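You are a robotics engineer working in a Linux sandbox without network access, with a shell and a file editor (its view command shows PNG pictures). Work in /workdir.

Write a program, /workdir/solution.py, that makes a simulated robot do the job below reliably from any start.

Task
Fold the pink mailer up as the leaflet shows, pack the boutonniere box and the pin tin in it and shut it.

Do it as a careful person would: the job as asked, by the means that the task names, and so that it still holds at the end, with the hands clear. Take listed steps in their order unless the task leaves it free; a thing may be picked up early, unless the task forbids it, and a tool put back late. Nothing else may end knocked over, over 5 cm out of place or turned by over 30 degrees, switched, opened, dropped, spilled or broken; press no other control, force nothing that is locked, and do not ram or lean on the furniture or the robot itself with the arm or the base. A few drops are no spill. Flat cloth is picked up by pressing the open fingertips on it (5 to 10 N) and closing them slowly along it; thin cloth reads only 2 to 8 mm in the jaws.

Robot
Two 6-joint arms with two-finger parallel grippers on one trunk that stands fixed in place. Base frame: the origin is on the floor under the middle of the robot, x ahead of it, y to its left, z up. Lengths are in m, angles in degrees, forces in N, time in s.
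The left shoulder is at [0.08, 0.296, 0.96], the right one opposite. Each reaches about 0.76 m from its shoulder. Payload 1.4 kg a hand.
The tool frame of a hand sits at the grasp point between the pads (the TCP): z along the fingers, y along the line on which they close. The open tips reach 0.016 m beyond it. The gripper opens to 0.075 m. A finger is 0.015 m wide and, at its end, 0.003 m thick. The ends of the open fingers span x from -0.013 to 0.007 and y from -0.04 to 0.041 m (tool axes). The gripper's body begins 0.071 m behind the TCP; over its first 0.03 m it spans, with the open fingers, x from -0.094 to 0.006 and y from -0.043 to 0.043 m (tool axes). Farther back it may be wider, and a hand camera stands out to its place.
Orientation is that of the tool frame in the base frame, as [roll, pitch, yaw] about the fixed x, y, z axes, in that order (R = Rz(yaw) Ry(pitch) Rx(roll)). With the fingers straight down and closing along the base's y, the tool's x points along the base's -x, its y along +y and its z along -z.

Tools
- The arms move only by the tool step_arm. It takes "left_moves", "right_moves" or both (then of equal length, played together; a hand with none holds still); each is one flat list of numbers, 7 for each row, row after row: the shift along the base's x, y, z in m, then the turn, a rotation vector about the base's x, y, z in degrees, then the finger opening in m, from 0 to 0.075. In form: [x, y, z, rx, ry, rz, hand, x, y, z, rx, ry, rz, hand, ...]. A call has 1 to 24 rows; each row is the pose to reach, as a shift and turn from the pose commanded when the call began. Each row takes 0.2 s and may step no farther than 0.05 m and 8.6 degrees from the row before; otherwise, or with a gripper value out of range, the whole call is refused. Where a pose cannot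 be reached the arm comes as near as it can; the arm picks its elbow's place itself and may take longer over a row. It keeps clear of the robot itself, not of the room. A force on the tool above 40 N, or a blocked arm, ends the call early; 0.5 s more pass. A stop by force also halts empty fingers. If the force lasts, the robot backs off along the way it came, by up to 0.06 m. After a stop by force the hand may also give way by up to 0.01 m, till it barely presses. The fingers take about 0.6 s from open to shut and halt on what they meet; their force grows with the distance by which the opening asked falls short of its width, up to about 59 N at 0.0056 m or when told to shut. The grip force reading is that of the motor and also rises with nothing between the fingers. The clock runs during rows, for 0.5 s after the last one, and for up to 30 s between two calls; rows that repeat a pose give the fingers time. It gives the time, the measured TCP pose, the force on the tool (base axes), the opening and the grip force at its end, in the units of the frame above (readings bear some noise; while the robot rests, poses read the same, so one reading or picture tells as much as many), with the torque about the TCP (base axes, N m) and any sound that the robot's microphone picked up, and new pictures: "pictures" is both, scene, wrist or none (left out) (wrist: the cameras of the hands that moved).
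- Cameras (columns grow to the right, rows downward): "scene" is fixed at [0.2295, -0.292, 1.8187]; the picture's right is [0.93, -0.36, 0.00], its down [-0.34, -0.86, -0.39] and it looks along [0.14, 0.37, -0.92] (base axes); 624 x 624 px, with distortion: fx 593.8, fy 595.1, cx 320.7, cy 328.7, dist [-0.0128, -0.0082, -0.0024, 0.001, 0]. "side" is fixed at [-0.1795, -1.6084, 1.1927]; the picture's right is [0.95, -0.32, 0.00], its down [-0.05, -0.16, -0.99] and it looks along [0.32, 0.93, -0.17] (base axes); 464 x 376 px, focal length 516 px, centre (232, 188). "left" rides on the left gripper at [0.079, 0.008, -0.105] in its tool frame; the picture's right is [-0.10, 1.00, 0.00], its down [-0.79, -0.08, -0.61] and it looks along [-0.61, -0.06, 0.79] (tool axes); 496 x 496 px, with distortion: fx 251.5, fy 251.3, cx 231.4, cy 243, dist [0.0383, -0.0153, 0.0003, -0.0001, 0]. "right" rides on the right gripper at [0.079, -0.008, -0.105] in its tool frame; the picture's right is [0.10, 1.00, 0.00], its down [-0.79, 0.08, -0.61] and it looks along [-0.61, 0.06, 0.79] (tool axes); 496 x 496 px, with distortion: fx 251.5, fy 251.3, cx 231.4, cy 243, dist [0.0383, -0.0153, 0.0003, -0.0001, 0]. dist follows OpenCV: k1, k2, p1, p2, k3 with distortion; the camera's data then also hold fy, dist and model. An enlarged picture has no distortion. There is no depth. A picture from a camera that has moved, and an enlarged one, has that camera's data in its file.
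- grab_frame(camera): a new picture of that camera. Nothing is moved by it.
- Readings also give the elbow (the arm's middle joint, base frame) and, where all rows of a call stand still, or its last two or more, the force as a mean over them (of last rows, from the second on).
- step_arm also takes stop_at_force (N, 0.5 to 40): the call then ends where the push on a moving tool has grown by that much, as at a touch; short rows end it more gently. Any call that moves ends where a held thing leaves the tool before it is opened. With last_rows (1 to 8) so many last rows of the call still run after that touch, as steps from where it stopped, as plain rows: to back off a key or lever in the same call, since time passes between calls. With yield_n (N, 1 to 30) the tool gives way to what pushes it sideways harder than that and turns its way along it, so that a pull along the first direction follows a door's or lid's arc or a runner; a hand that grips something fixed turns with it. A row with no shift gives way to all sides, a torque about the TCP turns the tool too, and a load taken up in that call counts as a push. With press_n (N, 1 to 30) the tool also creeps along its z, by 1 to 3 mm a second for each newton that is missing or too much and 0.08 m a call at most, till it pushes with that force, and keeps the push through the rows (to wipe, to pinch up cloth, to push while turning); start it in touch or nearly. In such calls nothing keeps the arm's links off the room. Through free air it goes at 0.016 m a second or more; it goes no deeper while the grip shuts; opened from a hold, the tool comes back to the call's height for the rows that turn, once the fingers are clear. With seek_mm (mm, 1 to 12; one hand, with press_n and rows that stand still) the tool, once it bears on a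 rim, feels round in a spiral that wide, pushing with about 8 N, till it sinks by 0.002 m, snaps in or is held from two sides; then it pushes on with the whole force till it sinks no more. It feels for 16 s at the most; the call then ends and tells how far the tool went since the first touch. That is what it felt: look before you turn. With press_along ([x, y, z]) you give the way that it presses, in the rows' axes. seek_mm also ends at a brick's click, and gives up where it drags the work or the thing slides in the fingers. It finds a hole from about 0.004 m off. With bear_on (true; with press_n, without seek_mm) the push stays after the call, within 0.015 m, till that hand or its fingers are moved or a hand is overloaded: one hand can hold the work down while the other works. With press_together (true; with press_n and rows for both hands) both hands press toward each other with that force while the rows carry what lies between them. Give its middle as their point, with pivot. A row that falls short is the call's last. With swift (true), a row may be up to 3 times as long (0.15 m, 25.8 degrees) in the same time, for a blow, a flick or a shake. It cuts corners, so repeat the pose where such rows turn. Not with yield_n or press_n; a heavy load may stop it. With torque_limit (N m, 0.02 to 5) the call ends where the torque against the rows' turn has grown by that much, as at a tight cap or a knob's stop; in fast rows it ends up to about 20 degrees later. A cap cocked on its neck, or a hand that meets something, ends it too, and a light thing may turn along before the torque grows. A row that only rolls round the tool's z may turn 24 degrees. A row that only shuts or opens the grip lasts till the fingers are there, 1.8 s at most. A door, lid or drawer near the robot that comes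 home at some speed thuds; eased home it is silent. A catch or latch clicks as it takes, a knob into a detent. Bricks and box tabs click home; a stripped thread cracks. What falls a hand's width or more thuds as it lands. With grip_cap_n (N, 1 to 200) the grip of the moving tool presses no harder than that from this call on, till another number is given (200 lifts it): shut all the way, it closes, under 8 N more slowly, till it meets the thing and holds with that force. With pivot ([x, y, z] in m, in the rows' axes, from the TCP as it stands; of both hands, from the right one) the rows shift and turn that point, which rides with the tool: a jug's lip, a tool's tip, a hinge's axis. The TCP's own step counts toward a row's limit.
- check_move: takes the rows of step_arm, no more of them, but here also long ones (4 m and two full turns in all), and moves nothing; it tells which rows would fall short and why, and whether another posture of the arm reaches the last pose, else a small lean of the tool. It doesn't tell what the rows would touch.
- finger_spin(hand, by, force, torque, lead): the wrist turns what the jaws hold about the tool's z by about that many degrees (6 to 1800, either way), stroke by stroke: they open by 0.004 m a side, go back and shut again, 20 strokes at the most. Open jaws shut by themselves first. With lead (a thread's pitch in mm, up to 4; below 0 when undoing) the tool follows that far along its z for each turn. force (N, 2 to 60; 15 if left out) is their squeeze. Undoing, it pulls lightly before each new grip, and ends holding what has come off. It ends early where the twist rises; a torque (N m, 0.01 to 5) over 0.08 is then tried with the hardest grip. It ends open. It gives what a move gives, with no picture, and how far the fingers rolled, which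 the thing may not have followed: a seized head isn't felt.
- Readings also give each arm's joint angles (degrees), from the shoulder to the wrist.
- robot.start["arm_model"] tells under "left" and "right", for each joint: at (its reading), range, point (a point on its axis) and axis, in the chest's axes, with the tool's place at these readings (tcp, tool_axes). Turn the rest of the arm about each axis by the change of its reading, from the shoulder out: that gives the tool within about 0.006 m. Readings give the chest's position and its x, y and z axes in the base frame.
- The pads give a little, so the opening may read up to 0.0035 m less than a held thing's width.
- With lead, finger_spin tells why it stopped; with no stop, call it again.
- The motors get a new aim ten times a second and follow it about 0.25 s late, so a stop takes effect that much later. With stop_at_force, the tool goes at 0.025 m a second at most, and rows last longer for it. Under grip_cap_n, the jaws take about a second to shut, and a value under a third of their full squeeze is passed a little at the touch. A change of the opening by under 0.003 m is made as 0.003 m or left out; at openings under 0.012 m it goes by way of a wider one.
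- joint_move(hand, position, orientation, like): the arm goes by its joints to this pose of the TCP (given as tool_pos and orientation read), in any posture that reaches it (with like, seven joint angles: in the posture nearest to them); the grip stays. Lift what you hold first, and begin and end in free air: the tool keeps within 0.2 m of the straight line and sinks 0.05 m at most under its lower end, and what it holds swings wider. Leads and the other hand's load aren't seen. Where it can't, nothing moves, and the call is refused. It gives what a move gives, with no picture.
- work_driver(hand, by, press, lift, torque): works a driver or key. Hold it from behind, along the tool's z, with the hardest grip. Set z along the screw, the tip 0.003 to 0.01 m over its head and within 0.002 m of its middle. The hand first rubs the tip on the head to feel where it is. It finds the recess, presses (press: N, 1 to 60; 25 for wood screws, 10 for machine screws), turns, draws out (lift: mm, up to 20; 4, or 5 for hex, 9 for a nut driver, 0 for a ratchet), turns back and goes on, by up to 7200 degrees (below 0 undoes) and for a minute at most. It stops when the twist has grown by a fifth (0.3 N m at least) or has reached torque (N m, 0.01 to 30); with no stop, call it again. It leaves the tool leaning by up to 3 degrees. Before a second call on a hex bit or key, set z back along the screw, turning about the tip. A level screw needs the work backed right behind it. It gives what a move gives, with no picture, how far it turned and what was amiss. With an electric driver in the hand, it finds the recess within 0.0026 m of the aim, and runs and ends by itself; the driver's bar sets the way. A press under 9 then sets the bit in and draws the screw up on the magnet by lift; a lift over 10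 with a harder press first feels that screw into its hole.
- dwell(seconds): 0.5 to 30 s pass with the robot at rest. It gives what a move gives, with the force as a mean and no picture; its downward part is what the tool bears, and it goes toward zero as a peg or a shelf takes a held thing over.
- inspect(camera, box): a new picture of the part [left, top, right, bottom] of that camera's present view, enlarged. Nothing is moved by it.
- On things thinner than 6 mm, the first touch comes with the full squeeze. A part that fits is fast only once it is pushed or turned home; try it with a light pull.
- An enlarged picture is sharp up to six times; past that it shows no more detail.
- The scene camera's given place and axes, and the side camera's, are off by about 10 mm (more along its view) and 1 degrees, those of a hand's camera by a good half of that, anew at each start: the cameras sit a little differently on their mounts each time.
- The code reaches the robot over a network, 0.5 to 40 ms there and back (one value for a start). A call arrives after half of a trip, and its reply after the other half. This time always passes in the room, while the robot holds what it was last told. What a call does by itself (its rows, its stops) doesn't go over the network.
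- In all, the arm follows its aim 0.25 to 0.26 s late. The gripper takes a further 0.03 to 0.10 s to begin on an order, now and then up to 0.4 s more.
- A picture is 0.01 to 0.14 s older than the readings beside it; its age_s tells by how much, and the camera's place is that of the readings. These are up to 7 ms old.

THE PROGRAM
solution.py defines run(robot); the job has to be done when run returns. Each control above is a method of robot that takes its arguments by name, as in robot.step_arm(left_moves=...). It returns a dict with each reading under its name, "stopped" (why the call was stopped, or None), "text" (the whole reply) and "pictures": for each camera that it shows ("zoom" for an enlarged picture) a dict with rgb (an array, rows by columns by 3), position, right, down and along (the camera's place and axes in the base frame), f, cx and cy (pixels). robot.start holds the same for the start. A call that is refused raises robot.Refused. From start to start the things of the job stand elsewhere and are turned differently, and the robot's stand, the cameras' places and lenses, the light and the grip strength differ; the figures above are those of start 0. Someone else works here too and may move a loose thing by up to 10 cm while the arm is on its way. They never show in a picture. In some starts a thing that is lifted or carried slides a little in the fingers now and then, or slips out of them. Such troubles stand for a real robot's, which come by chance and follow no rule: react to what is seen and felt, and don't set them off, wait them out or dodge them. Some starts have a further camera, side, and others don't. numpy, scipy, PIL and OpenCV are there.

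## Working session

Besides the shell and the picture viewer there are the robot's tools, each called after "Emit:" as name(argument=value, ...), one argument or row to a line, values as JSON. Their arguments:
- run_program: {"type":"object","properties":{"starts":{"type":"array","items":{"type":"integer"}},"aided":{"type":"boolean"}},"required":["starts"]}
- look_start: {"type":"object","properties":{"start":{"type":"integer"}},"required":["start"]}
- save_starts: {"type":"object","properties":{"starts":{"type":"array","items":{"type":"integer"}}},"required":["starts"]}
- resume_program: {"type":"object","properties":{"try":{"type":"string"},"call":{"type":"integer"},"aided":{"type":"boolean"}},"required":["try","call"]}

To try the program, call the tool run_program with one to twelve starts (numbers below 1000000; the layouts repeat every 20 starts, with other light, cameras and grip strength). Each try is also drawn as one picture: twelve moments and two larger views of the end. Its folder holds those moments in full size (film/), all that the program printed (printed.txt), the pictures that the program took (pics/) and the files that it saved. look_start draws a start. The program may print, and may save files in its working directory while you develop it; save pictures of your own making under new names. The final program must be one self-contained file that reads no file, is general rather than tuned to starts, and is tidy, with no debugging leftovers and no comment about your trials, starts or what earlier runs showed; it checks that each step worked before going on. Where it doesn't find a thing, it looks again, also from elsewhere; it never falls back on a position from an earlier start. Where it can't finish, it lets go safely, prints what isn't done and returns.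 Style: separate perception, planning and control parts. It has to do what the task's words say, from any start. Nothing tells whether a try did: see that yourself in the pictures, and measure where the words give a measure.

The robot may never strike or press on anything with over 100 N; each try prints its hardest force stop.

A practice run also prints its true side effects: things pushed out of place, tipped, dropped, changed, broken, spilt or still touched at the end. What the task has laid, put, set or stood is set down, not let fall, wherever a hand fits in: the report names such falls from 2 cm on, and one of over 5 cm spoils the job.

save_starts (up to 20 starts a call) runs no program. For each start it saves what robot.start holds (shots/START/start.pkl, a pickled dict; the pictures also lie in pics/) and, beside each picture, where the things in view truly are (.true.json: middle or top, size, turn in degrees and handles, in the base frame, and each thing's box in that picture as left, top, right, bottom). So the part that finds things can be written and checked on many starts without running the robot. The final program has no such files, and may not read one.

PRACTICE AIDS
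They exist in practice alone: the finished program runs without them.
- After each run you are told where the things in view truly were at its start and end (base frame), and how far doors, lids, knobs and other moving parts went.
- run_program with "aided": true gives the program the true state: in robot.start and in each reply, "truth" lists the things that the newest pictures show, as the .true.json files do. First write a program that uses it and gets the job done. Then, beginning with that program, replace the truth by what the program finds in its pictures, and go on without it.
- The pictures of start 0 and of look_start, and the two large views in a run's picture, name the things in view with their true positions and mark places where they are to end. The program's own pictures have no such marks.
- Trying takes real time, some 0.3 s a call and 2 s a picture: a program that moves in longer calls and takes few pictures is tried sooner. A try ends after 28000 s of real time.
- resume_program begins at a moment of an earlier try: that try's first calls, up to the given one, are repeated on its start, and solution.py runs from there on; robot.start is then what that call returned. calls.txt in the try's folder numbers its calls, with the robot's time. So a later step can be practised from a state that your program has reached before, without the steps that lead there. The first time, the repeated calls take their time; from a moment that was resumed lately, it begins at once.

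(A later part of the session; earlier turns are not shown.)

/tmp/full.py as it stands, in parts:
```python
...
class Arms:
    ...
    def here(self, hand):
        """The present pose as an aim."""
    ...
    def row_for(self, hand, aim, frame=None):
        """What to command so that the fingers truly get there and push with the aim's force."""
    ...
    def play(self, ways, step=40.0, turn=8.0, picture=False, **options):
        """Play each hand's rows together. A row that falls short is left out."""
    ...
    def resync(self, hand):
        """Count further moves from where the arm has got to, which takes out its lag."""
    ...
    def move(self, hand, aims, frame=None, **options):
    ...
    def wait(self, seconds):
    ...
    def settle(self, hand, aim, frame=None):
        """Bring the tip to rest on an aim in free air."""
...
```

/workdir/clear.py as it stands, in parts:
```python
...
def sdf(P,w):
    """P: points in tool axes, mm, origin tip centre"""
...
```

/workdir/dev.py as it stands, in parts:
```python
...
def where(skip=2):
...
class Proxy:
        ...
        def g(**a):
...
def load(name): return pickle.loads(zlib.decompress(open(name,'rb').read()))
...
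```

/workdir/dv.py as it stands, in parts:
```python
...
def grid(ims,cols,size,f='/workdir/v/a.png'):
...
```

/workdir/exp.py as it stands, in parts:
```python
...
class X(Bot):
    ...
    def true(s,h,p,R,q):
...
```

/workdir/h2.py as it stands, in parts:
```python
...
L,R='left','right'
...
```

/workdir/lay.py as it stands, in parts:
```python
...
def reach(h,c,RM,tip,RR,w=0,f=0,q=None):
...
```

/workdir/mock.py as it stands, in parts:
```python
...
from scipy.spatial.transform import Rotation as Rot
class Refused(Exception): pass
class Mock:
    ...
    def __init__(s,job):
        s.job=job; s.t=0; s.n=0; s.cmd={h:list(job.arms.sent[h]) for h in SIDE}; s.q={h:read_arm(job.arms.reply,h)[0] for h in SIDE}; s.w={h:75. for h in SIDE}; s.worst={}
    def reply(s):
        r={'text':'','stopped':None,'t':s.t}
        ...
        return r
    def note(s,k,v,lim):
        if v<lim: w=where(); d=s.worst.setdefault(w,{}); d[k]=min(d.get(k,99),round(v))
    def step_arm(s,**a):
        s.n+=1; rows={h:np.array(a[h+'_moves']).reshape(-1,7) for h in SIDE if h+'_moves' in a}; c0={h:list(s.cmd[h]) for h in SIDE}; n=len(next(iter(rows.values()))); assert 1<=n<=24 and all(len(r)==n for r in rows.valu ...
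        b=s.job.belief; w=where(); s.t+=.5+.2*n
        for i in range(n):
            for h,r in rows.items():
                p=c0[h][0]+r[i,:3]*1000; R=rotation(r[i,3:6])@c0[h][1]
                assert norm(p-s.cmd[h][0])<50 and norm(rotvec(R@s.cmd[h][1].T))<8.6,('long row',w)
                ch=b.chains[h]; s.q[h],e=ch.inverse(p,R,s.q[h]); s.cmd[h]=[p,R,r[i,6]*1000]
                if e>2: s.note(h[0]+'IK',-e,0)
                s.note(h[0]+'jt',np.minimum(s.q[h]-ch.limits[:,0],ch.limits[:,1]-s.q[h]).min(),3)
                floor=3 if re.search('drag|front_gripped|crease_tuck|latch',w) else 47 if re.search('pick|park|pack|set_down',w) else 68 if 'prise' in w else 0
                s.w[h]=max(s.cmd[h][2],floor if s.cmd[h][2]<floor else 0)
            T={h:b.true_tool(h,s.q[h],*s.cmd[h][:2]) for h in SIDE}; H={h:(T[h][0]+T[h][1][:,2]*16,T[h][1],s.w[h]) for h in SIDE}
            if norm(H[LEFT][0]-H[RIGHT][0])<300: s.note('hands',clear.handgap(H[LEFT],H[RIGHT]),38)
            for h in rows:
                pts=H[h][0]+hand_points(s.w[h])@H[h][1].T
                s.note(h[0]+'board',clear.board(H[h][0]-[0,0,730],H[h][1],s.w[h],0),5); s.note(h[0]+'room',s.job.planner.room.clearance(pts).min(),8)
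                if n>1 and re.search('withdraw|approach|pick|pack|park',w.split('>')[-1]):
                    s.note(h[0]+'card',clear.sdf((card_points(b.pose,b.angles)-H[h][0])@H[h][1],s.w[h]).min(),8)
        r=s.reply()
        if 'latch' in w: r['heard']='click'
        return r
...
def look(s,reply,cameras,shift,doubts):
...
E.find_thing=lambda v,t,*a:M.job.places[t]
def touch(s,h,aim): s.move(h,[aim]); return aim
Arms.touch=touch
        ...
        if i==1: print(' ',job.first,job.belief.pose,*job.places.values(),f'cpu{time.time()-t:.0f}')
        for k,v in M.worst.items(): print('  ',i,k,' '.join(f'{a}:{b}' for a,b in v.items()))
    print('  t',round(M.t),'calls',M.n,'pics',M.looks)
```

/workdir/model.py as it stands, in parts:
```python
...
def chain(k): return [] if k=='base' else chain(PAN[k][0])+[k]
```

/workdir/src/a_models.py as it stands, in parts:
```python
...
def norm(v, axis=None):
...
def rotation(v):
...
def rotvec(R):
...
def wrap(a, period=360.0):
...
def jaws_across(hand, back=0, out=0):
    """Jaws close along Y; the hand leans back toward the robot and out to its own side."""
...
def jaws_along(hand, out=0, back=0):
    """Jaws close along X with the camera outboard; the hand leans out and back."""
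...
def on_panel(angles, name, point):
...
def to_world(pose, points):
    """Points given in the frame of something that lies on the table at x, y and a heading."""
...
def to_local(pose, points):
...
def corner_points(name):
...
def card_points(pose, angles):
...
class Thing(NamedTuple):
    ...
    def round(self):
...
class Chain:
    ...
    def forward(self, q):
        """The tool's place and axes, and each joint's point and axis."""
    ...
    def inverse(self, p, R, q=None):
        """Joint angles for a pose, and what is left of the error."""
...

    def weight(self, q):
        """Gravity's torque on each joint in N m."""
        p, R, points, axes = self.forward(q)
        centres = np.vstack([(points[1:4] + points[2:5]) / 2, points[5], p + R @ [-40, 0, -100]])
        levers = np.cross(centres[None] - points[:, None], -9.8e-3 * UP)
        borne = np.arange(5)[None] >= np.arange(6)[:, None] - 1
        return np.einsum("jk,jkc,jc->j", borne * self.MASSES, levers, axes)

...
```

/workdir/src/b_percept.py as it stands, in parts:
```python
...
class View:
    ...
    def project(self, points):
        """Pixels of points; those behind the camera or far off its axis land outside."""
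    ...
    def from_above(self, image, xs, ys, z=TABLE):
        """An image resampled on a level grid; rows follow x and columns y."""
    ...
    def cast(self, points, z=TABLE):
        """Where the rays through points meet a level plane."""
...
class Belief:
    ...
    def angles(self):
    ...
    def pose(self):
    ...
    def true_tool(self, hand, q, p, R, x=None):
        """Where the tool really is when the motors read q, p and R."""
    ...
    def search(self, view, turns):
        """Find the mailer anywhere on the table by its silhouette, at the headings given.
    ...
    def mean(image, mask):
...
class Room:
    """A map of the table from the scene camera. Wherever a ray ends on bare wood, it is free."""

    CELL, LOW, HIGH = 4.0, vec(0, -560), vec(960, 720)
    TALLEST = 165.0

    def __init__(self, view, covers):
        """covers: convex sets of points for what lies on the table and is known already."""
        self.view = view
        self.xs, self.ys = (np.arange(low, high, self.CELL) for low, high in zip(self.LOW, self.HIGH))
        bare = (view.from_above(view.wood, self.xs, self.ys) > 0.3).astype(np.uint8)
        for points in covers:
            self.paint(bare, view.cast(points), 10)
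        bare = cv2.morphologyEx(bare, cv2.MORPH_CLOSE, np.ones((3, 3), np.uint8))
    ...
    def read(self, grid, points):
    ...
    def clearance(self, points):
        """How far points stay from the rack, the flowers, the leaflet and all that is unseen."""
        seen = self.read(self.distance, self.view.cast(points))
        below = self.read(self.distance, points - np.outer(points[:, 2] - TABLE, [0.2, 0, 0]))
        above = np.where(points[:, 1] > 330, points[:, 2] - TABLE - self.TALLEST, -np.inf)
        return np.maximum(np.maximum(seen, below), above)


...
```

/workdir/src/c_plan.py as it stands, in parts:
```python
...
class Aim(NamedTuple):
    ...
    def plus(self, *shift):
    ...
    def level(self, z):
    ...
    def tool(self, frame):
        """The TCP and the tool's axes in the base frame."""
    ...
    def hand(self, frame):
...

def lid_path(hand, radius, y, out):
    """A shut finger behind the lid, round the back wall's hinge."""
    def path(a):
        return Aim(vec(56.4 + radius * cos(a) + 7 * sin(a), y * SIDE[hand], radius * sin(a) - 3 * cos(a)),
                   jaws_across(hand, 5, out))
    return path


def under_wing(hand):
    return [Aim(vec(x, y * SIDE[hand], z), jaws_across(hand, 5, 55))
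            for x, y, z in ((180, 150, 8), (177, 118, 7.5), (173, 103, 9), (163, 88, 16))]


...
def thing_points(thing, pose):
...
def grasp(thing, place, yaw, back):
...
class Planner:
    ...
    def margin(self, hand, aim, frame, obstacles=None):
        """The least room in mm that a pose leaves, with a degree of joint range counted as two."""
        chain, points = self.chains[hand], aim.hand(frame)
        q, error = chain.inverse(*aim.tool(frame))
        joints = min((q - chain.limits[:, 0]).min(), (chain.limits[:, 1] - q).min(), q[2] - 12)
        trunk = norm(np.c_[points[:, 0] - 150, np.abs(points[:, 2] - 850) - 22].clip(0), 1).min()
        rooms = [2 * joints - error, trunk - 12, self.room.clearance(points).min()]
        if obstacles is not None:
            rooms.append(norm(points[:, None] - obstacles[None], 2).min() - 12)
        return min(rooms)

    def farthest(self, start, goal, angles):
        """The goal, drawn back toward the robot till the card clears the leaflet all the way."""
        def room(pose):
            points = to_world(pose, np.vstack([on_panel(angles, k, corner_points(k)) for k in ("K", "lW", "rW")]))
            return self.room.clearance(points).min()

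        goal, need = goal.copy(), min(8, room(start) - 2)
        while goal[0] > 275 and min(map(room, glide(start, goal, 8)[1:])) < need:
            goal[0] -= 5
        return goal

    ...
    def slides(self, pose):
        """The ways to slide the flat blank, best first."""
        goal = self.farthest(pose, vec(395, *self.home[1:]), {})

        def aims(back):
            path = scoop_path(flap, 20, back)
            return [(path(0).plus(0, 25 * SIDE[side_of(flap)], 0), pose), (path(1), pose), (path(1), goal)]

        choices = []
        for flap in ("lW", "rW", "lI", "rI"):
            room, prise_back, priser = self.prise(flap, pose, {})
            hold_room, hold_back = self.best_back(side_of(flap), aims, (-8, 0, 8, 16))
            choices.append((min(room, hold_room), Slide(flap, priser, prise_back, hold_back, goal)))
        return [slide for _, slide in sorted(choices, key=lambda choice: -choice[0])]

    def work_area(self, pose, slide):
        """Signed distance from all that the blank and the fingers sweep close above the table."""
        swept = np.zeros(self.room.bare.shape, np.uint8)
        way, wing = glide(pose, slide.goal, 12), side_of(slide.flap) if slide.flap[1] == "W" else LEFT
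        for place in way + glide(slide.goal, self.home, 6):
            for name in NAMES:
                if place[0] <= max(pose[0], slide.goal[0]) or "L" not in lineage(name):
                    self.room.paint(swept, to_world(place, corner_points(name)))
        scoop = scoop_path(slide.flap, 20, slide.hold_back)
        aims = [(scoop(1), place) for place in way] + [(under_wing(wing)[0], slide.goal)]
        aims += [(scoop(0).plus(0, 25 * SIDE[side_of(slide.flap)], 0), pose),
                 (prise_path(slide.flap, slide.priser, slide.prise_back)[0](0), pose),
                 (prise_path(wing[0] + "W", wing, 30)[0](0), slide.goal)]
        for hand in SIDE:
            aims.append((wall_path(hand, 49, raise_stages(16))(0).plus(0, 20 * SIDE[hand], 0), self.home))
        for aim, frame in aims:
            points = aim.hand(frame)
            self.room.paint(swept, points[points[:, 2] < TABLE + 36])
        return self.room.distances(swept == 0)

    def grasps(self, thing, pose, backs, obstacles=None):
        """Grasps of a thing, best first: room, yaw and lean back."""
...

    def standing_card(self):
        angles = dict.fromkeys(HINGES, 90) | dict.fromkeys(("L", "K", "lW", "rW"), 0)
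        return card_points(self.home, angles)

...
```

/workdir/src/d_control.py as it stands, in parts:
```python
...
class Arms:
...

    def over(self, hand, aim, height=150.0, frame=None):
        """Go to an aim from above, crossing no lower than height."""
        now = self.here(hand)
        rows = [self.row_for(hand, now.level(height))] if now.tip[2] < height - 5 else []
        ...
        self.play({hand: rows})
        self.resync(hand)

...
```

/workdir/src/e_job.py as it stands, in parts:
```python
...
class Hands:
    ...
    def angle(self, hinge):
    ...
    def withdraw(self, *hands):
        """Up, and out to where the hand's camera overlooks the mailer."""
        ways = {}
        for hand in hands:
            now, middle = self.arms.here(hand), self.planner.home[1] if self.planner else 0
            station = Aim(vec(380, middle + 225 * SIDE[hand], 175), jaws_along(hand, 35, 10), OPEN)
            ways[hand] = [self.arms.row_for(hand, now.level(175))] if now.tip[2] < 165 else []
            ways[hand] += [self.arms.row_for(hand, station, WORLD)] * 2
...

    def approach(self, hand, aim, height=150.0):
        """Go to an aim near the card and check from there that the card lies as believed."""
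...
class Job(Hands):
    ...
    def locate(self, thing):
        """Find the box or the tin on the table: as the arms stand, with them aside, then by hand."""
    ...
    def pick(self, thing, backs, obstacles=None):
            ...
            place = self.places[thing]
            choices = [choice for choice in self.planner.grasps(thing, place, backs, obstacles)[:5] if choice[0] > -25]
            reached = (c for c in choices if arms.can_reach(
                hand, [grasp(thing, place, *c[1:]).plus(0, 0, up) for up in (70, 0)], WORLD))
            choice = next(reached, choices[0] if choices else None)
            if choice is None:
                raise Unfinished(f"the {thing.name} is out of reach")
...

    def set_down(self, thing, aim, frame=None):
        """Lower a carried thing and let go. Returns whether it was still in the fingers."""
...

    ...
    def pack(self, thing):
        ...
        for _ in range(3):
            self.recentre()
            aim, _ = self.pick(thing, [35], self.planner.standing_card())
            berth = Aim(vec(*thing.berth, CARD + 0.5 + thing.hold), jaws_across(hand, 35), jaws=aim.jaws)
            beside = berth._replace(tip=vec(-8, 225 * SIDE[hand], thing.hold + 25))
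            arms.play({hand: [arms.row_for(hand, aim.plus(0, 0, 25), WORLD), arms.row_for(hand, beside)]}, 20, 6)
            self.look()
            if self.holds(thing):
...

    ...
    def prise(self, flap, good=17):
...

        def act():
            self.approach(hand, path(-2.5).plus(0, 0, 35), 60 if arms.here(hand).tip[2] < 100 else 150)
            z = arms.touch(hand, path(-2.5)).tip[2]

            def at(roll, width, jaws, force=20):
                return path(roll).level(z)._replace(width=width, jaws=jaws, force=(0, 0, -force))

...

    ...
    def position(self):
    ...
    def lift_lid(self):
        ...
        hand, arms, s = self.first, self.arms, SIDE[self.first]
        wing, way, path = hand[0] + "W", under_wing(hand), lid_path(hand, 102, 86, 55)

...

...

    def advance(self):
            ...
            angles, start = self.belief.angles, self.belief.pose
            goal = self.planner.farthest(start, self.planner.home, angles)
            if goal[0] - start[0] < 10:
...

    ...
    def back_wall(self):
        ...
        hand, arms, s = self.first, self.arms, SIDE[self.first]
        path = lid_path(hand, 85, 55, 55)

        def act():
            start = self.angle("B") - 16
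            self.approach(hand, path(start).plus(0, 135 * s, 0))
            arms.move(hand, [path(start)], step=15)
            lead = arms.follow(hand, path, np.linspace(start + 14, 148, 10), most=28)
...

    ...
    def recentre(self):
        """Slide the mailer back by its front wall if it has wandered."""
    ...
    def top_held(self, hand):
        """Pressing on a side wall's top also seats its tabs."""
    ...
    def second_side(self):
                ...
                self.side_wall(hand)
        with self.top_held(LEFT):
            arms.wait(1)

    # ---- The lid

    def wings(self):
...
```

```bash
cd /workdir; python3 - <<'EOF'
s=open('mock.py').read()
s=s.replace("""        if v<lim: w=where(); d=s.worst.setdefault(w,{}); d[k]=min(d.get(k,99),round(v))""","""        if v<lim:
            w=where(); d=s.worst.setdefault(w,{}); h=RIGHT if k[0]=='r' else LEFT; b=s.job.belief; p,R=b.true_tool(h,s.q[h],*s.cmd[h][:2])
            d[k]=min(d.get(k,(99,)),(round(v),tuple(to_local(b.pose,p+R[:,2]*16).round().astype(int).tolist()),x))""").replace("def note(s,k,v,lim)","def note(s,k,v,lim,x='')")
s=s.replace("s.note(h[0]+'card',clear.sdf((card_points(b.pose,b.angles)-H[h][0])@H[h][1],s.w[h]).min(),8)","""g=clear.sdf((card_points(b.pose,b.angles)-H[h][0])@H[h][1],s.w[h]); s.note(h[0]+'card',g.min(),8,OWN[g.argmin()])""")
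s=s.replace("class Refused","OWN=[k for k in NAMES for _ in CARD_POINTS[k]]\nclass Refused")
s=s.replace("s.note(h[0]+'jt',np.minimum(s.q[h]-ch.limits[:,0],ch.limits[:,1]-s.q[h]).min(),3)","m=np.minimum(s.q[h]-ch.limits[:,0],ch.limits[:,1]-s.q[h]); s.note(h[0]+'jt',m.min(),3,f'j{m.argmin()}={s.q[h][m.argmin()]:.0f}')")
open('mock.py','w').write(s)
EOF
python3 mock.py 12 runs/060_start3 runs/060_start{0,1,6,8,14,17} 2>&1 | sed 's/, /,/g' | tail -100; grep -n EARP ops.py | head -2; python3 -c "
import dev; j=dev.load('runs/060_start3/ck1.z')[0]; print(j.belief.chains['left'].limits.T, j.belief.chains['right'].limits.T)"
```

```text
   7 square_walls>push_front>approach hands:(38,(-86,60,84),'')
   7 first_side>square_walls>push_front hands:(23,(-51,56,57),'')
   7 square_walls>push_front>withdraw hands:(37,(-86,60,81),'')
   7 side_wall>roll>withdraw lcard:(7,(-12,85,119),'K')
   7 first_side>holding>withdraw rIK:(-408,(-50,-113,175),'') rjt:(0,(-55,-57,138),'j1=118')
   8 second_side>flatten_wing>approach rIK:(-382,(-25,-197,167),'') rjt:(0,(-25,-197,167),'j1=118')
   8 second_side>flatten_wing rIK:(-358,(34,-168,166),'') rjt:(0,(20,-116,132),'j1=118')
   8 second_side>flatten_wing>withdraw rIK:(-389,(-45,-225,175),'') rjt:(0,(-45,-225,175),'j1=118')
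   8 side_wall>stand_up>approach rIK:(-381,(-42,-226,173),'') rjt:(0,(-42,-226,173),'j1=118')
   8 second_side>side_wall>stand_up rIK:(-334,(-12,-63,115),'') rjt:(0,(-12,-230,10),'j1=118')
   8 side_wall>crease>near rIK:(-228,(-12,-178,62),'') rjt:(0,(-12,-188,71),'j1=118')
   8 second_side>side_wall>crease rIK:(-315,(-12,-61,66),'') rjt:(0,(-12,-171,62),'j1=118')
   8 side_wall>roll>near rIK:(-277,(-12,-178,83),'') rjt:(0,(-12,-178,83),'j1=118')
   8 second_side>side_wall>roll rIK:(-328,(-12,-85,90),'') rjt:(0,(-12,-173,78),'j1=118')
   8 side_wall>roll>latch rIK:(-275,(-12,-85,20),'') rjt:(0,(-12,-85,20),'j1=118')
   8 side_wall>roll>withdraw rIK:(-407,(-29,-166,174),'') rjt:(0,(-45,-226,175),'j1=118')
   8 second_side>holding>approach lcard:(-3,(-8,101,100),'lW')
   9 pack>pick rIK:(-462,(211,-237,175),'') rjt:(0,(-23,-226,175),'j1=118') rroom:(4,(211,-237,139),'')
   9 pack rIK:(-370,(211,-237,36),'') rjt:(0,(-8,-225,36),'j1=118')
   9 pack>set_down rIK:(-340,(3,-27,100),'') rjt:(0,(-2,-27,83),'j1=118')
   9 pack>set_down>withdraw rIK:(-412,(-23,-142,174),'') rjt:(0,(-45,-226,175),'j1=118')
   11 wings>front_gripped>approach rIK:(-387,(-46,-187,170),'') rjt:(0,(-56,-30,92),'j1=118')
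   11 wings>front_gripped rIK:(-325,(-56,-30,102),'') rjt:(0,(-56,-30,42),'j1=118')
   11 wings>pressing rIK:(-275,(-56,-30,42),'') rjt:(0,(-56,-30,42),'j1=118')
   11 wings>front_gripped>withdraw rIK:(-395,(-45,-225,175),'') rjt:(0,(-56,-30,139),'j1=118')
   11 wings>act>approach rIK:(-378,(-11,-209,173),'') rjt:(0,(-11,-209,173),'j1=118')
   11 wings>act rIK:(-328,(49,-42,131),'') rjt:(0,(46,-52,132),'j1=118')
   11 wings>act>withdraw rIK:(-389,(-45,-225,175),'') rjt:(0,(-45,-225,175),'j1=118')
   12 shut>holding>approach rIK:(-383,(-41,-215,173),'') rjt:(0,(-41,-215,173),'j1=118')
   12 shut>holding rIK:(-300,(-8,-101,108),'') rjt:(0,(-8,-101,108),'j1=118')
   12 shut>holding>pressing rIK:(-276,(-5,-85,77),'') rjt:(0,(-5,-85,69),'j1=118')
   12 shut>holding>withdraw rIK:(-394,(-45,-225,175),'') rjt:(0,(-45,-225,175),'j1=118')
  t 1022 calls 609 pics 105
# runs/060_start14 [446.5 184.6  -1.5] [425.  19.   0.] [ 587. -103.   -6.] [627.5 398.5   0. ]
  left [395.  19.   0.] [ 552. -194.    0.] [627.5 398.5   0. ] cpu3
   1 position>park>pick rIK:(-21,(148,-284,175),'')
   1 position>prise>withdraw lIK:(-26,(0,-191,175),'') ljt:(0,(0,-191,175),'j3=88')
   2 lift_lid>act>approach lIK:(-15,(180,150,119),'')
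   4 back_wall>act>approach ljt:(0,(129,190,150),'j3=88')
   5 front_wall>act hands:(16,(-1,54,35),'')
   6 ear>act>approach ljt:(0,(75,173,19),'j1=118') lIK:(-246,(75,174,84),'')
   6 first_ears>ear>act lIK:(-327,(38,47,25),'') ljt:(0,(13,87,24),'j1=118')
   6 ear>act>withdraw lIK:(-391,(-45,225,175),'') ljt:(0,(-45,225,175),'j1=118')
   7 first_side>holding>approach lIK:(-388,(-51,99,156),'') ljt:(0,(-56,57,92),'j1=118')
   7 first_side>holding lIK:(-339,(-55,57,100),'') ljt:(0,(-55,57,100),'j1=118')
   7 first_side>holding>pressing lIK:(-280,(-7,42,14),'') ljt:(0,(-7,42,6),'j1=118')
   7 ear>act>approach rcard:(8,(-94,-125,47),'rFE') rjt:(0,(78,-172,150),'j3=88')
   7 square_walls>push_front>approach hands:(36,(-4,38,-14),'')
   7 first_side>square_walls>push_front hands:(24,(-4,38,-14),'')
   7 square_walls>push_front>withdraw hands:(35,(-4,38,-14),'')
   7 side_wall>roll>withdraw rcard:(7,(-12,-85,118),'K')
   7 first_side>holding>withdraw lIK:(-408,(-50,113,175),'') ljt:(0,(-55,57,138),'j1=118')
   8 second_side>flatten_wing>approach lIK:(-380,(-26,197,166),'') ljt:(0,(-26,197,166),'j1=118')
   8 second_side>flatten_wing lIK:(-358,(34,168,166),'') ljt:(0,(20,116,132),'j1=118')
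   8 second_side>flatten_wing>withdraw lIK:(-389,(-45,225,175),'') ljt:(0,(-45,225,175),'j1=118')
   8 side_wall>stand_up>approach lIK:(-381,(-42,226,173),'') ljt:(0,(-42,226,173),'j1=118')
   8 second_side>side_wall>stand_up lIK:(-334,(-12,63,115),'') ljt:(0,(-12,63,115),'j1=118')
   8 side_wall>crease>near lIK:(-227,(-12,178,62),'') ljt:(0,(-12,178,62),'j1=118')
   8 second_side>side_wall>crease lIK:(-314,(-12,61,67),'') ljt:(0,(-12,61,64),'j1=118')
   8 side_wall>roll>near lIK:(-277,(-12,178,83),'') ljt:(0,(-12,170,84),'j1=118')
   8 second_side>side_wall>roll lIK:(-327,(-12,85,90),'') ljt:(0,(-12,67,46),'j1=118')
   8 side_wall>roll>latch lIK:(-273,(-12,85,20),'') ljt:(0,(-12,85,20),'j1=118')
   8 side_wall>roll>withdraw lIK:(-407,(-27,155,175),'') ljt:(0,(-46,226,174),'j1=118')
   8 second_side>holding>approach lIK:(-385,(-43,215,172),'') ljt:(0,(-43,215,172),'j1=118') lcard:(-1,(-8,101,100),'lW')
   8 second_side>holding lIK:(-298,(-8,101,108),'') ljt:(0,(-8,101,108),'j1=118')
   8 second_side>holding>pressing lIK:(-274,(-5,85,77),'') ljt:(0,(-5,85,69),'j1=118')
   8 second_side>holding>withdraw lIK:(-394,(-45,225,175),'') ljt:(0,(-45,225,175),'j1=118')
   10 pack>pick lIK:(-459,(202,380,175),'') ljt:(0,(-24,237,174),'j1=118')
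   10 pack lIK:(-364,(203,380,32),'') ljt:(0,(-8,205,90),'j1=118')
   10 pack>set_down lIK:(-333,(0,28,96),'') ljt:(0,(-5,28,79),'j1=118')
   10 pack>set_down>withdraw lIK:(-411,(-24,143,174),'') ljt:(0,(-46,226,174),'j1=118')
   11 wings>act>approach lIK:(-378,(-12,210,172),'') ljt:(0,(-12,210,172),'j1=118')
   11 wings>act lIK:(-327,(49,42,131),'') ljt:(0,(46,46,131),'j1=118')
   11 wings>act>withdraw lIK:(-389,(-45,225,175),'') ljt:(0,(-45,225,175),'j1=118')
   11 wings>front_gripped>approach lIK:(-383,(-47,186,170),'') ljt:(0,(-56,30,92),'j1=118')
   11 wings>front_gripped lIK:(-324,(-56,30,102),'') ljt:(0,(-56,30,42),'j1=118')
   11 wings>pressing lIK:(-274,(-56,30,42),'') ljt:(0,(-56,30,42),'j1=118')
   11 wings>front_gripped>withdraw lIK:(-395,(-45,225,175),'') ljt:(0,(-56,30,139),'j1=118')
   12 shut>crease_tuck lIK:(-529,(46,25,180),'') ljt:(0,(-25,207,192),'j1=118')
   12 shut>swing lIK:(-508,(-4,66,228),'') ljt:(0,(-53,-5,69),'j1=118')
   12 shut>swing>withdraw lIK:(-394,(-52,33,170),'') ljt:(0,(-52,33,170),'j1=118')
  t 999 calls 595 pics 105
# runs/060_start17 [241.   10.2  12. ] [425. -10.   0.] [ 455. -163.  -42.] [468.  314.5   0. ]
  left [290. -10.   0.] [ 552. -247.    0.] [552. 287.   0.] cpu3
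   2 act>holding>approach rboard:(4,(-25,-24,28),'')
   2 act>holding>pressing rboard:(1,(-39,-33,-7),'')
   2 lift_lid>act>holding rboard:(5,(-25,-24,36),'')
   4 back_wall>act>approach lroom:(-32,(129,190,48),'')
   4 back_wall>act lroom:(-41,(129,163,48),'')
   4 back_wall>act>withdraw lroom:(4,(105,190,106),'')
   5 front_wall>act hands:(15,(-4,54,38),'')
   6 ear>act>approach lroom:(-4,(77,172,20),'')
   6 first_ears>ear>act lroom:(-16,(87,127,20),'')
   7 ear>act>approach rcard:(8,(-94,-125,47),'rFE') rIK:(-26,(78,-172,150),'') rjt:(0,(78,-172,150),'j3=88')
   7 first_side>ear>act rroom:(-4,(88,-127,19),'')
   7 first_side>square_walls>push_front hands:(24,(-44,72,-18),'')
   7 square_walls>push_front>withdraw hands:(38,(-44,72,-18),'')
   7 side_wall>roll>withdraw rcard:(7,(-12,-85,119),'K')
   8 second_side>holding>approach lcard:(-1,(-8,101,100),'lW')
  t 1019 calls 608 pics 105
97:EARP={'F':([-22,10,60,120,160],[(38,38,-35),(28,40,-35),(18,40,-42),(14,42,-42),(4,42,-42)]),'B':([-15,30,90,120,160],[(-12,48,35),(-8,50,25),(8,60,0),(20,63,0),(33,66,0)])}
99:    k=h[0]+wall+'E'; sx=-1 if wall=='F' else 1; a0=s.A.get(k,0); A=dict(s.A); xs,gs=EARP[wall]
[[-148.  -88.    2.  -88.    2. -118.]
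 [ 173.  118.  175.   88.  178.  118.]] [[-148.  -88.    2.  -88.    2. -118.]
 [ 173.  118.  175.   88.  178.  118.]]
```

```bash
cd /workdir; python3 - <<'EOF'
import dev; from dev import *; import dv
ims=[]
for n in (17,8):
    j=load(f'runs/060_start{n}/ck1.z')[0]; r=j.planner.room; ims.append(r.view.rgb.astype(np.uint8)[100:624,0:524])
    top=np.dstack([r.view.from_above(r.view.rgb[...,c],r.xs,r.ys) for c in range(3)]); top[~r.bare]*=[1,.6,.6]
    top=top.astype(np.uint8)[30:200,60:260]; top=np.ascontiguousarray(cv2.resize(top,None,fx=3,fy=3))
    def px(p): return int((p[1]+560)/4-60)*3,int(p[0]/4-30)*3
    for x in (400,500,600,700): cv2.line(top,px((x,-300)),px((x,470)),(0,0,255),1)
    for y in (-200,0,200,400): cv2.line(top,px((130,y)),px((790,y)),(0,0,255),1)
    ims.append(top[::-1,::-1])
dv.grid(ims,4,400)
EOF
```

```text
(no output)
```

View /workdir/v/a.png

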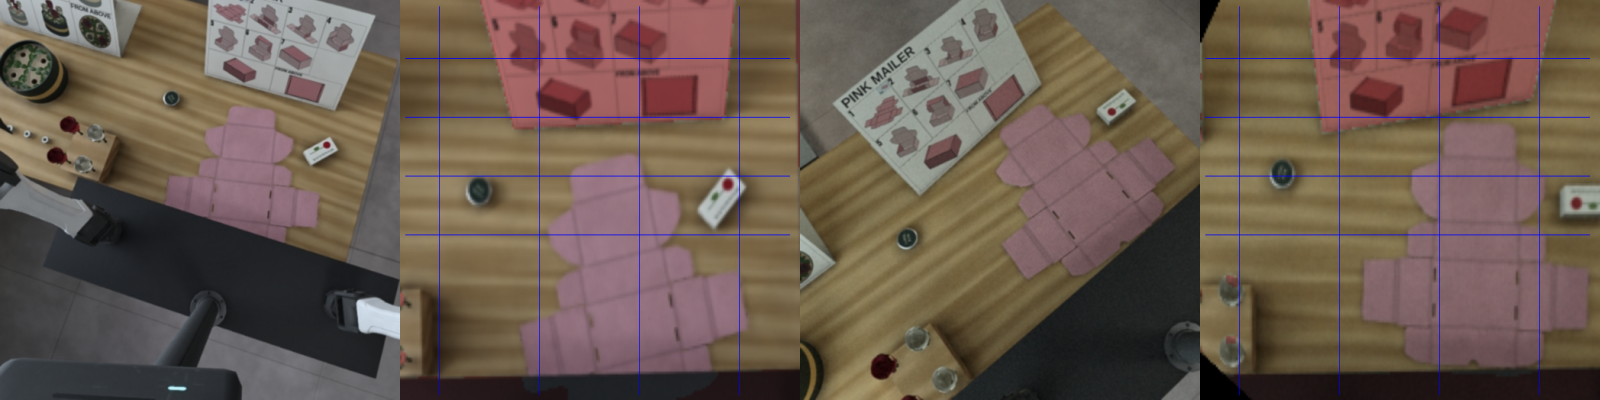

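```bash
cd /workdir; python3 - <<'EOF'
import json,glob
names={}
for f in glob.glob('shots/17/pics/*.true.json'):
    for t in json.load(open(f))['things']:
        if 'mailer' not in t['name'] and 'rose' not in t['name']: names[t['name']]={k:v for k,v in t.items() if k not in('box','name')}
print(list(names))
import dev; from dev import *
# leaflet lean from its outline: foot corners on the table, top corners by width match
for n in (17,8,0,3):
    j=load(f'runs/060_start{n}/ck1.z')[0]; r=j.planner.room; v=r.view
    m=((v.wood<.2)&(v.pink<.2)&(v.light>1.15)).astype(np.uint8); m=cv2.morphologyEx(m,cv2.MORPH_CLOSE,np.ones((7,7),np.uint8))
    k,l,st,c=cv2.connectedComponentsWithStats(m); p0=v.project(vec(760,30,730))[0].astype(int); i=l[p0[1],p0[0]]
    h=cv2.approxPolyDP(cv2.convexHull(np.argwhere(l==i)[:,::-1].astype(np.int32)),6,True)[:,0]
    rays=np.c_[(h-v.centre)/v.focal,np.ones(len(h))]@v.axes.T; G=v.cast(v.position+rays); print(n,len(h),G.round().tolist())
    if len(h)==4:
        o=np.argsort(G[:,0]); a,b=G[o[:2]],G[o[2:]]; s=norm(a[0]-a[1])/norm(b[0]-b[1]); top=v.position[:2]+(b-v.position[:2])*s; z=(v.position[2]-730)*(1-s); print('  w',norm(a[0]-a[1]).round(),'h',z.round(),'run',(top.mean(0)-a.mean(0)).round())
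EOF
```

```text
['boutonniere box', 'pin tin', 'tube cap', 'hat box']
17 4 [[949.0, -204.0], [601.0, -169.0], [581.0, 248.0], [925.0, 351.0]]
  w 418.0 h 260.0 run [147.   6.]
8 4 [[637.0, -187.0], [573.0, 228.0], [923.0, 274.0], [1005.0, -284.0]]
  w 420.0 h 259.0 run [146.  25.]
0 5 [[692.0, -216.0], [714.0, 198.0], [1059.0, 343.0], [1058.0, 139.0], [845.0, -215.0]]
3 4 [[679.0, -205.0], [679.0, 211.0], [1039.0, 236.0], [1037.0, -319.0]]
  w 416.0 h 262.0 run [144.  -1.]
```

```bash
cd /workdir; cat > ed.py <<'EOF'
"""usage: from ed import rep"""
import glob
def rep(old,new,n=1):
    hits=[(p,open(p).read()) for p in sorted(glob.glob('/workdir/src/*.py'))]; hits=[(p,s) for p,s in hits if old in s]
    c=sum(s.count(old) for _,s in hits); assert c==n or (n==0 and c>0),(c,old[:70])
    for p,s in hits: open(p,'w').write(s.replace(old,new))
def cut(a,b,new):
    """replace from the start of a up to (not including) b"""
    hits=[(p,open(p).read()) for p in sorted(glob.glob('/workdir/src/*.py'))]; hits=[(p,s) for p,s in hits if a in s]
    assert len(hits)==1 and hits[0][1].count(a)==1,(len(hits),a); p,s=hits[0]; i=s.index(a); j=s.index(b,i+len(a)) if b else len(s); open(p,'w').write(s[:i]+new+s[j:])
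EOF
python3 - <<'EOF'
from ed import *
rep('''        below = self.read(self.distance, points - np.outer(points[:, 2] - TABLE, [0.2, 0, 0]))
''','''        lean = np.where(points[:, 0] > 540, self.LEAFLET_SLOPE, 0) * (points[:, 2] - TABLE)
        below = self.read(self.distance, points - np.outer(lean, [1, 0, 0]))
''')
rep("    TALLEST = 165.0\n","    TALLEST, LEAFLET_SLOPE = 165.0, 0.52\n")
cut('''    def over(self, hand, aim''','''    def touch(''','''    def aloft(self, hand, aim, height, toward, frame=None):
        """The row for a place above an aim, turned toward other axes as far as the wrist needs."""
        chain, (p, R, width) = self.belief.chains[hand], self.row_for(hand, aim.level(max(height, aim.tip[2])), frame)
        for u in np.linspace(0, 1, 6):
            axes = rotation(rotvec(toward @ R.T) * u) @ R
            if chain.slack(p, axes) > 3:
                return p, axes, width
        return p, R, width

    def over(self, hand, aim, height=150.0, frame=None):
        """Go to an aim from above, crossing no lower than height."""
        now, goal = self.here(hand), self.row_for(hand, aim, frame)
        easy = jaws_along(hand, 35, 25)
        rows = [self.aloft(hand, now, height, easy)] if now.tip[2] < height - 5 else []
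        self.play({hand: [*rows, self.aloft(hand, aim, height, ry(-25) @ goal[1], frame), goal]})
        self.resync(hand)

''')
rep('''        easy = jaws_along(hand, 35, 25)
        rows = [self.aloft(hand, now, height, easy)] if now.tip[2] < height - 5 else []
        self.play({hand: [*rows, self.aloft(hand, aim, height, ry(-25) @ goal[1], frame), goal]})
''','''        rows = [self.aloft(hand, now, height)] if now.tip[2] < height - 5 else []
        self.play({hand: [*rows, self.aloft(hand, aim, height, frame), goal]})
''')
cut('''    def aloft(self''','''    def over(''','''    def aloft(self, hand, aim, height, frame=None):
        """The row for a place above an aim, turned toward an easy posture as far as the wrist needs."""
        p, R, width = self.row_for(hand, aim.level(max(height, aim.tip[2])), frame)
        spin = rotvec(jaws_along(hand, 20, 25) @ R.T)
        turned = (rotation(spin * u) @ R for u in np.linspace(0, 1, 8))
        return p, next((axes for axes in turned if self.belief.chains[hand].slack(p, axes) > 3), R), width

''')
rep('''    def weight(self, q):''','''    def slack(self, p, R):
        """Degrees left to the nearest joint limit or to a stretched elbow; negative out of reach."""
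        q, error = self.inverse(p, R)
        return min((q - self.limits[:, 0]).min(), (self.limits[:, 1] - q).min(), q[2] - 12) - error / 2

    def weight(self, q):''')
cut('''        chain, points = self.chains[hand], aim.hand(frame)''','''        if obstacles is not None:''','''        points = aim.hand(frame)
        trunk = norm(np.c_[points[:, 0] - 150, np.abs(points[:, 2] - 850) - 22].clip(0), 1).min()
        rooms = [2 * self.chains[hand].slack(*aim.tool(frame)), trunk - 12, self.room.clearance(points).min()]
''')
rep("[self.arms.row_for(hand, now.level(175))] if","[self.arms.aloft(hand, now, 175)] if")
cut('''    def farthest(self''','''        goal, need =''','''    def farthest(self, start, goal, angles, aims=()):
        """The goal, drawn back toward the robot till card and hands clear the leaflet all the way."""
        def room(pose):
            points = to_world(pose, np.vstack([on_panel(angles, k, corner_points(k)) for k in ("K", "lW", "rW")]))
            return self.room.clearance(np.vstack([points, *(aim.hand(pose) for aim in aims)])).min()

''')
rep("goal = self.planner.farthest(start, self.planner.home, angles)","goal = self.planner.farthest(start, self.planner.home, angles, [behind_lid(self.first, angles[\"B\"])[1]])")
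rep('''def under_wing(hand):''','''def behind_lid(hand, wall):
    """For a back wall that leans at an angle: the path, the place beside it, and where it starts."""
    path = lid_path(hand, 85, 55, 55)
    return path, path(wall - 16).plus(0, 135 * SIDE[hand], 0), wall - 16


def under_wing(hand):''')
rep('''        path = lid_path(hand, 85, 55, 55)

        def act():
            start = self.angle("B") - 16
            self.approach(hand, path(start).plus(0, 135 * s, 0))
''','''
        def act():
            path, beside, start = behind_lid(hand, self.angle("B"))
            self.approach(hand, beside)
''')
rep('''        with self.top_held(LEFT):
            arms.wait(1)

    # ---- The lid''','''
    # ---- The lid''')
rep('''        self.recentre()
        with self.top_held(OTHER[hand]):''','''        self.recentre()
        with self.top_held(hand):
            arms.wait(1)
        with self.top_held(OTHER[hand]):''')
s=open('mock.py').read()
s=s.replace("s.q[h],e=ch.inverse(p,R,s.q[h]);","s.q[h],e=min(ch.inverse(p,R,s.q[h]),ch.inverse(p,R),key=lambda t:t[1]) if s.bad else ch.inverse(p,R,s.q[h]); s.bad=max(0,s.bad-1)+20*(e>2);").replace("s.worst={}\n    def reply","s.worst={}; s.bad=0\n    def reply")
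s=s.replace("for k,v in M.worst.items(): print(","for k,v in M.worst.items():\n          if not(len(v)==1 and (re.search('push_front|front_wall>act',k) and 'hands' in v or min(v.values())[0]>=5)): print(")
open('mock.py','w').write(s)
EOF
python3 mock.py 12 runs/060_start{0,1,3,6,8,14,17} 2>&1 | sed "s/, /,/g;s/,''//g" | cut -c1-150 | head -60
```

```text
# runs/060_start0 [391.9 156.1 -24.4] [425.  -9.   0.] [ 567.5 -148.5   23.5] [282. 382.   0.]
  right [395.  -9.   0.] [ 567.5 -148.5   23.5] [282. 382.   0.] cpu2
   1 position>prise>withdraw lIK:(-17,(187,-101,175))
   9 pack rcard:(-5,(92,-168,36),'rW')
  t 979 calls 583 pics 105
# runs/060_start1 [408.7  30.2  37.8] [425. -10.   0.] [ 644.5 -190.    79. ] [504.  419.5   0. ]
  left [395. -10.   0.] [ 564. -235.    0.] [504.  419.5   0. ] cpu4
   1 position>park>pick rIK:(-31,(52,-318,66)) rjt:(1,(52,-321,174),'j2=3')
   1 position>park rIK:(-27,(52,-318,33)) rjt:(1,(46,-317,33),'j2=3')
  t 1001 calls 595 pics 105
# runs/060_start3 [354.9 -18.7  -4.6] [425. -10.   0.] [ 468. -238.  -47.] [483.  356.5   0. ]
  left [380. -10.   0.] [ 552. -247.    0.] [483.  356.5   0. ] cpu2
  t 996 calls 595 pics 105
# runs/060_start6 [432.3 142.2  34. ] [425. -10.   0.] [ 511.5 -127.5   -9. ] [468.  457.5   0. ]
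  left [315. -10.   0.] [ 552. -235.    0.] [444. 359.   0.] cpu3
  t 1024 calls 609 pics 105
# runs/060_start8 [295.5 -72.8  -1.9] [425. -10.   0.] [ 451.5 -287.   -89.5] [496.5 311.5   0. ]
  right [300. -10.   0.] [ 636. -247.    0.] [540. 239.   0.] cpu4
   1 position>park>pick rIK:(-203,(118,-179,174)) rjt:(0,(99,-156,174),'j5=-118')
   1 position>park>set_down rIK:(-11,(346,-163,96)) rjt:(0,(347,-163,60),'j2=2')
   1 park>set_down>withdraw rIK:(-22,(347,-162,176))
  t 1023 calls 609 pics 105
# runs/060_start14 [446.5 184.6  -1.5] [425.  19.   0.] [ 587. -103.   -6.] [627.5 398.5   0. ]
  left [395.  19.   0.] [ 552. -194.    0.] [627.5 398.5   0. ] cpu3
   1 position>park>pick rIK:(-21,(148,-284,175))
   2 lift_lid>act>approach lIK:(-25,(183,155,110)) ljt:(0,(180,152,55),'j2=2')
  t 998 calls 595 pics 105
# runs/060_start17 [241.   10.2  12. ] [425. -10.   0.] [ 455. -163.  -42.] [468.  314.5   0. ]
  left [290. -10.   0.] [ 552. -247.    0.] [552. 287.   0.] cpu3
   2 act>holding>approach rboard:(4,(-25,-24,28))
   2 act>holding>pressing rboard:(1,(-39,-33,-7))
   5 front_wall>act>approach lboard:(-11,(-115,54,43))
   5 front_wall>act lboard:(-12,(-115,54,19)) hands:(15,(-1,54,35))
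  t 1031 calls 617 pics 109
```

```bash
cd /workdir; python3 - <<'EOF'
import dev,json; from dev import *
j=load('runs/060_start17/ck1.z')[0]; ch=j.belief.chains; P=j.planner
a=behind_lid(LEFT,52)[1]
print([(x,round(P.room.clearance(a.hand(vec(x,-10,0))).min())) for x in (380,400,415,425)])
for n in range(20):
    T={}
    for f in glob.glob(f'shots/{n}/pics/*.true.json'):
        for t in json.load(open(f))['things']: T[t['name']]=t
    o=[]
    for th in (BOX,TIN):
        if th.name not in T: continue
        t=T[th.name]; pose=vec(t['centre'][0]*1000,t['centre'][1]*1000,wrap(t['yaw'],180))
        best=max((min(ch[th.packer].slack(*grasp(th,pose,y,b).plus(0,0,u).tool(WORLD)) for u in (0,55)),y,b) for y in (range(-100,101,20) if th.round else [pose[2]+k for k in (-180,0,180)]) for b in (-25,0,20,35) if abs(y)<150)
        o.append(f"{pose[0]:.0f},{pose[1]:.0f},{pose[2]:.0f} s{best[0]:.0f} y{best[1]:.0f} b{best[2]}")
    print(n,' | '.join(o))
EOF
```

```text
[(380, 20), (400, -4), (415, -13), (425, -16)]
0 572,-164,22 s68 y22 b35 | 299,377,-59 s46 y20 b0
1 647,-196,79 s5 y-101 b-25 | 509,418,-42 s66 y-20 b35
2 458,-185,-48 s48 y-48 b20 | 448,316,1 s62 y40 b20
3 467,-245,-48 s57 y-48 b35 | 489,353,49 s63 y0 b20
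4 391,-160,60 s54 y60 b20 | 576,253,87 s70 y0 b35
5 494,-122,-41 s51 y-41 b35 | 287,394,-44 s46 y-60 b-25
6 515,-135,-9 s70 y-9 b35 | 477,454,-39 s64 y60 b35
7 369,-146,47 s48 y47 b20 | 532,373,78 s70 y-20 b35
8 446,-294,-90 s37 y-90 b-25 | 502,304,-19 s63 y40 b35
9 432,-177,15 s60 y15 b20 | 280,375,-76 s45 y100 b-25
10 242,-270,-86 s33 y94 b-25 | 494,301,-75 s62 y0 b20
11 460,-260,-63 s48 y-63 b20 | 546,275,-1 s71 y20 b35
12 515,-144,11 s67 y11 b35 | 456,414,-81 s65 y20 b20
13 489,-340,12 s61 y12 b20 | 590,391,35 s66 y0 b35
14 590,-98,-5 s59 y-5 b35 | 621,407,47 s60 y20 b35
15 512,-202,-52 s49 y-52 b35 | 408,294,54 s55 y60 b20
16 492,-272,33 s58 y33 b20 | 476,327,47 s65 y0 b20
17 454,-172,-43 s52 y-43 b35 | 478,308,52 s64 y0 b20
18 492,-182,65 s59 y65 b35 | 246,363,-51 s41 y80 b-25
19 550,-200,-56 s41 y-56 b35 | 375,327,10 s49 y80 b0
```

```bash
cd /workdir; python3 - <<'EOF'
from ed import *
cut('''    def over(self, hand, aim''','''    def touch(''','''    def way_over(self, hand, aim, height, frame=None):
        """Rows that reach an aim from above, crossing no lower than height. A wide turn goes the
        way round that the joints allow."""
        now, chain = self.here(hand), self.belief.chains[hand]
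        first = self.aloft(hand, now, height) if now.tip[2] < height - 5 else self.sent[hand]
        last, middle = self.aloft(hand, aim, height, frame), []
        if norm(rotvec(last[1] @ first[1].T)) > 110:
            halfway = (chain.inverse(*first[:2])[0] + chain.inverse(*last[:2])[0]) / 2
            middle = [((first[0] + last[0]) / 2, chain.forward(halfway)[1], last[2])]
        return [first, *middle, last, self.row_for(hand, aim, frame)]

    def over(self, hand, aim, height=150.0, frame=None):
        self.play({hand: self.way_over(hand, aim, height, frame)})
        self.resync(hand)

''')
cut('''        ways = {}
        for hand in hands:
            now, middle''','''        for hand in hands:
            self.arms.resync''','''        ways, middle = {}, self.planner.home[1] if self.planner else 0
        for hand in hands:
            station = Aim(vec(380, middle + 225 * SIDE[hand], 175), jaws_along(hand, 35, 10), OPEN)
            ways[hand] = self.arms.way_over(hand, station, 175, WORLD)
        self.arms.play(ways, grip_cap_n=200)
''')
rep('''def lid_path(hand, radius, y, out):''','''def lid_path(hand, radius, y, back):''')
rep('''                   jaws_across(hand, 5, out))''','''                   jaws_across(hand, back, 55))''')
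rep('''    path = lid_path(hand, 85, 55, 55)
    return path, path(wall - 16).plus(0, 135 * SIDE[hand], 0), wall - 16''','''    path, start = lid_path(hand, 85, 55, 9), wall - 15
    return path, path(start).plus(0, 135 * SIDE[hand], 0), start''')
rep("lid_path(hand, 102, 86, 55)","lid_path(hand, 102, 86, 5)")
rep("vec(395, *self.home[1:])","vec(370, *self.home[1:])")
rep('''            goal = self.planner.farthest(start, self.planner.home, angles, [behind_lid(self.first, angles["B"])[1]])
''','''            goal = self.planner.farthest(start, self.planner.home, angles, [behind_lid(self.first, angles["B"])[1]])
            goal[0] = max(goal[0], 404)
''')
rep('''            arms.play({hand: [arms.row_for(hand, aim.plus(0, 0, 25), WORLD), arms.row_for(hand, beside)]}, 20, 6)
''','''            outward = max(0, 225 - SIDE[hand] * to_local(self.belief.pose, aim.tip)[1]) * SIDE[hand]
            way = [arms.row_for(hand, aim.plus(0, y, 25), WORLD) for y in (0, outward)]
            arms.play({hand: [*way, arms.row_for(hand, beside)]}, 20, 6)
''')
rep('''            choices = [choice for choice in self.planner.grasps(thing, place, backs, obstacles)[:5] if choice[0] > -25]
''','''            choices = [choice for choice in self.planner.grasps(thing, place, backs, obstacles)[:5] if choice[0] > -25]
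            if self.planner.is_far(thing, place) and not (choices and choices[0][0] > 12):
                self.draw_in(thing)
                continue
''')
rep('''    def set_down(self''','''    def draw_in(self, thing):
        """Hook two fingertips behind a thing that lies too far out, and draw it nearer."""
        hand, arms = thing.packer, self.arms
        hook, drawn = self.planner.hook(thing, self.places[thing])
        arms.over(hand, hook.plus(0, 0, 50), 130, WORLD)
        arms.settle(hand, hook, WORLD)
        arms.move(hand, [drawn, drawn._replace(tip=(3 * drawn.tip + hook.tip) / 4).plus(0, 0, 45)], WORLD, step=10)
        self.withdraw(hand)
        self.look()
        self.locate(thing)

    def set_down(self''')
rep('''    def standing_card(self):''','''    def is_far(self, thing, pose):
        return norm(pose[:2] - self.chains[thing.packer].points[1, :2]) > 525

    def hook(self, thing, pose):
        """Fingertips behind a thing, and where they draw it to."""
        away = np.r_[pose[:2] - self.chains[thing.packer].points[1, :2], 0]
        yaw = np.degrees(np.arctan2(away[1], away[0]))
        yaw += 0 if thing.round else wrap(pose[2] - yaw, 90)
        depth = to_local((*pose[:2], yaw), thing_points(thing, pose))[:, 0].max()
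        hook = Aim(vec(*pose[:2], 11) + rz(yaw)[:, 0] * (depth + 28), rz(yaw) @ jaws_across(thing.packer, 32), 32)
        return hook, hook.plus(*away * -75 / norm(away))

    def standing_card(self):''')
s=open('mock.py').read()
s=s.replace("def touch(s,h,aim)","d0=Job.draw_in\ndef draw(s,t): d0(s,t); print('  draw',t.name); s.places[t][:2]-=[55,10]\nJob.draw_in=draw\ndef touch(s,h,aim)")
open('mock.py','w').write(s)
EOF
python3 mock.py 12 runs/060_start{0,1,6,8,14,17} 2>&1 | sed "s/, /,/g;s/,''//g" | cut -c1-150 | grep -v "^  t " | head -60
```

```text
# runs/060_start0 [391.9 156.1 -24.4] [425.  -9.   0.] [ 567.5 -148.5   23.5] [282. 382.   0.]
  right [370.  -9.   0.] [ 567.5 -148.5   23.5] [282. 382.   0.] cpu2
   1 position>prise>withdraw lIK:(-17,(187,-101,175))
# runs/060_start1 [408.7  30.2  37.8] [425. -10.   0.] [ 644.5 -190.    79. ] [504.  419.5   0. ]
  draw boutonniere box
  left [370. -10.   0.] [ 552. -235.    0.] [504.  419.5   0. ] cpu3
   1 park>pick>draw_in rIK:(-21,(86,-356,130)) rjt:(0,(77,-353,11),'j2=2')
# runs/060_start6 [432.3 142.2  34. ] [425. -10.   0.] [ 511.5 -127.5   -9. ] [468.  457.5   0. ]
  left [315. -10.   0.] [ 552. -235.    0.] [444. 359.   0.] cpu3
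# runs/060_start8 [295.5 -72.8  -1.9] [425. -10.   0.] [ 451.5 -287.   -89.5] [496.5 311.5   0. ]
  right [300. -10.   0.] [ 636. -247.    0.] [540. 239.   0.] cpu3
   1 position>park>set_down rIK:(-11,(346,-163,96)) rjt:(0,(347,-163,60),'j2=2')
   1 park>set_down>withdraw rIK:(-22,(347,-162,176))
# runs/060_start14 [446.5 184.6  -1.5] [425.  19.   0.] [ 587. -103.   -6.] [627.5 398.5   0. ]
  left [370.  19.   0.] [ 552. -194.    0.] [627.5 398.5   0. ] cpu3
   1 position>park>pick rIK:(-21,(148,-284,175))
# runs/060_start17 [241.   10.2  12. ] [425. -10.   0.] [ 455. -163.  -42.] [468.  314.5   0. ]
  left [290. -10.   0.] [ 552. -247.    0.] [552. 287.   0.] cpu3
   2 act>holding>approach rboard:(4,(-25,-24,28))
   2 act>holding>pressing rboard:(1,(-39,-33,-7))
   4 back_wall>act lroom:(4,(128,123,49))
   5 front_wall>act>approach lboard:(2,(-115,54,43))
   5 front_wall>act lboard:(0,(-115,54,19)) hands:(15,(-1,54,35))
```

```bash
cd /workdir; python3 - <<'EOF'
from ed import *
rep("(depth + 28), rz(yaw) @ jaws_across(thing.packer, 32), 32)","(depth + 30), rz(yaw) @ jaws_across(thing.packer, 40), 32)")
rep("arms.over(hand, hook.plus(0, 0, 50), 130, WORLD)","arms.over(hand, hook.plus(0, 0, 40), 90, WORLD)")
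EOF
cat > solution.py <<'EOF'
import sys; sys.path.insert(0,'/workdir')
import dev
def run(robot): dev.run(robot)
EOF
```

```text
(no output)
```

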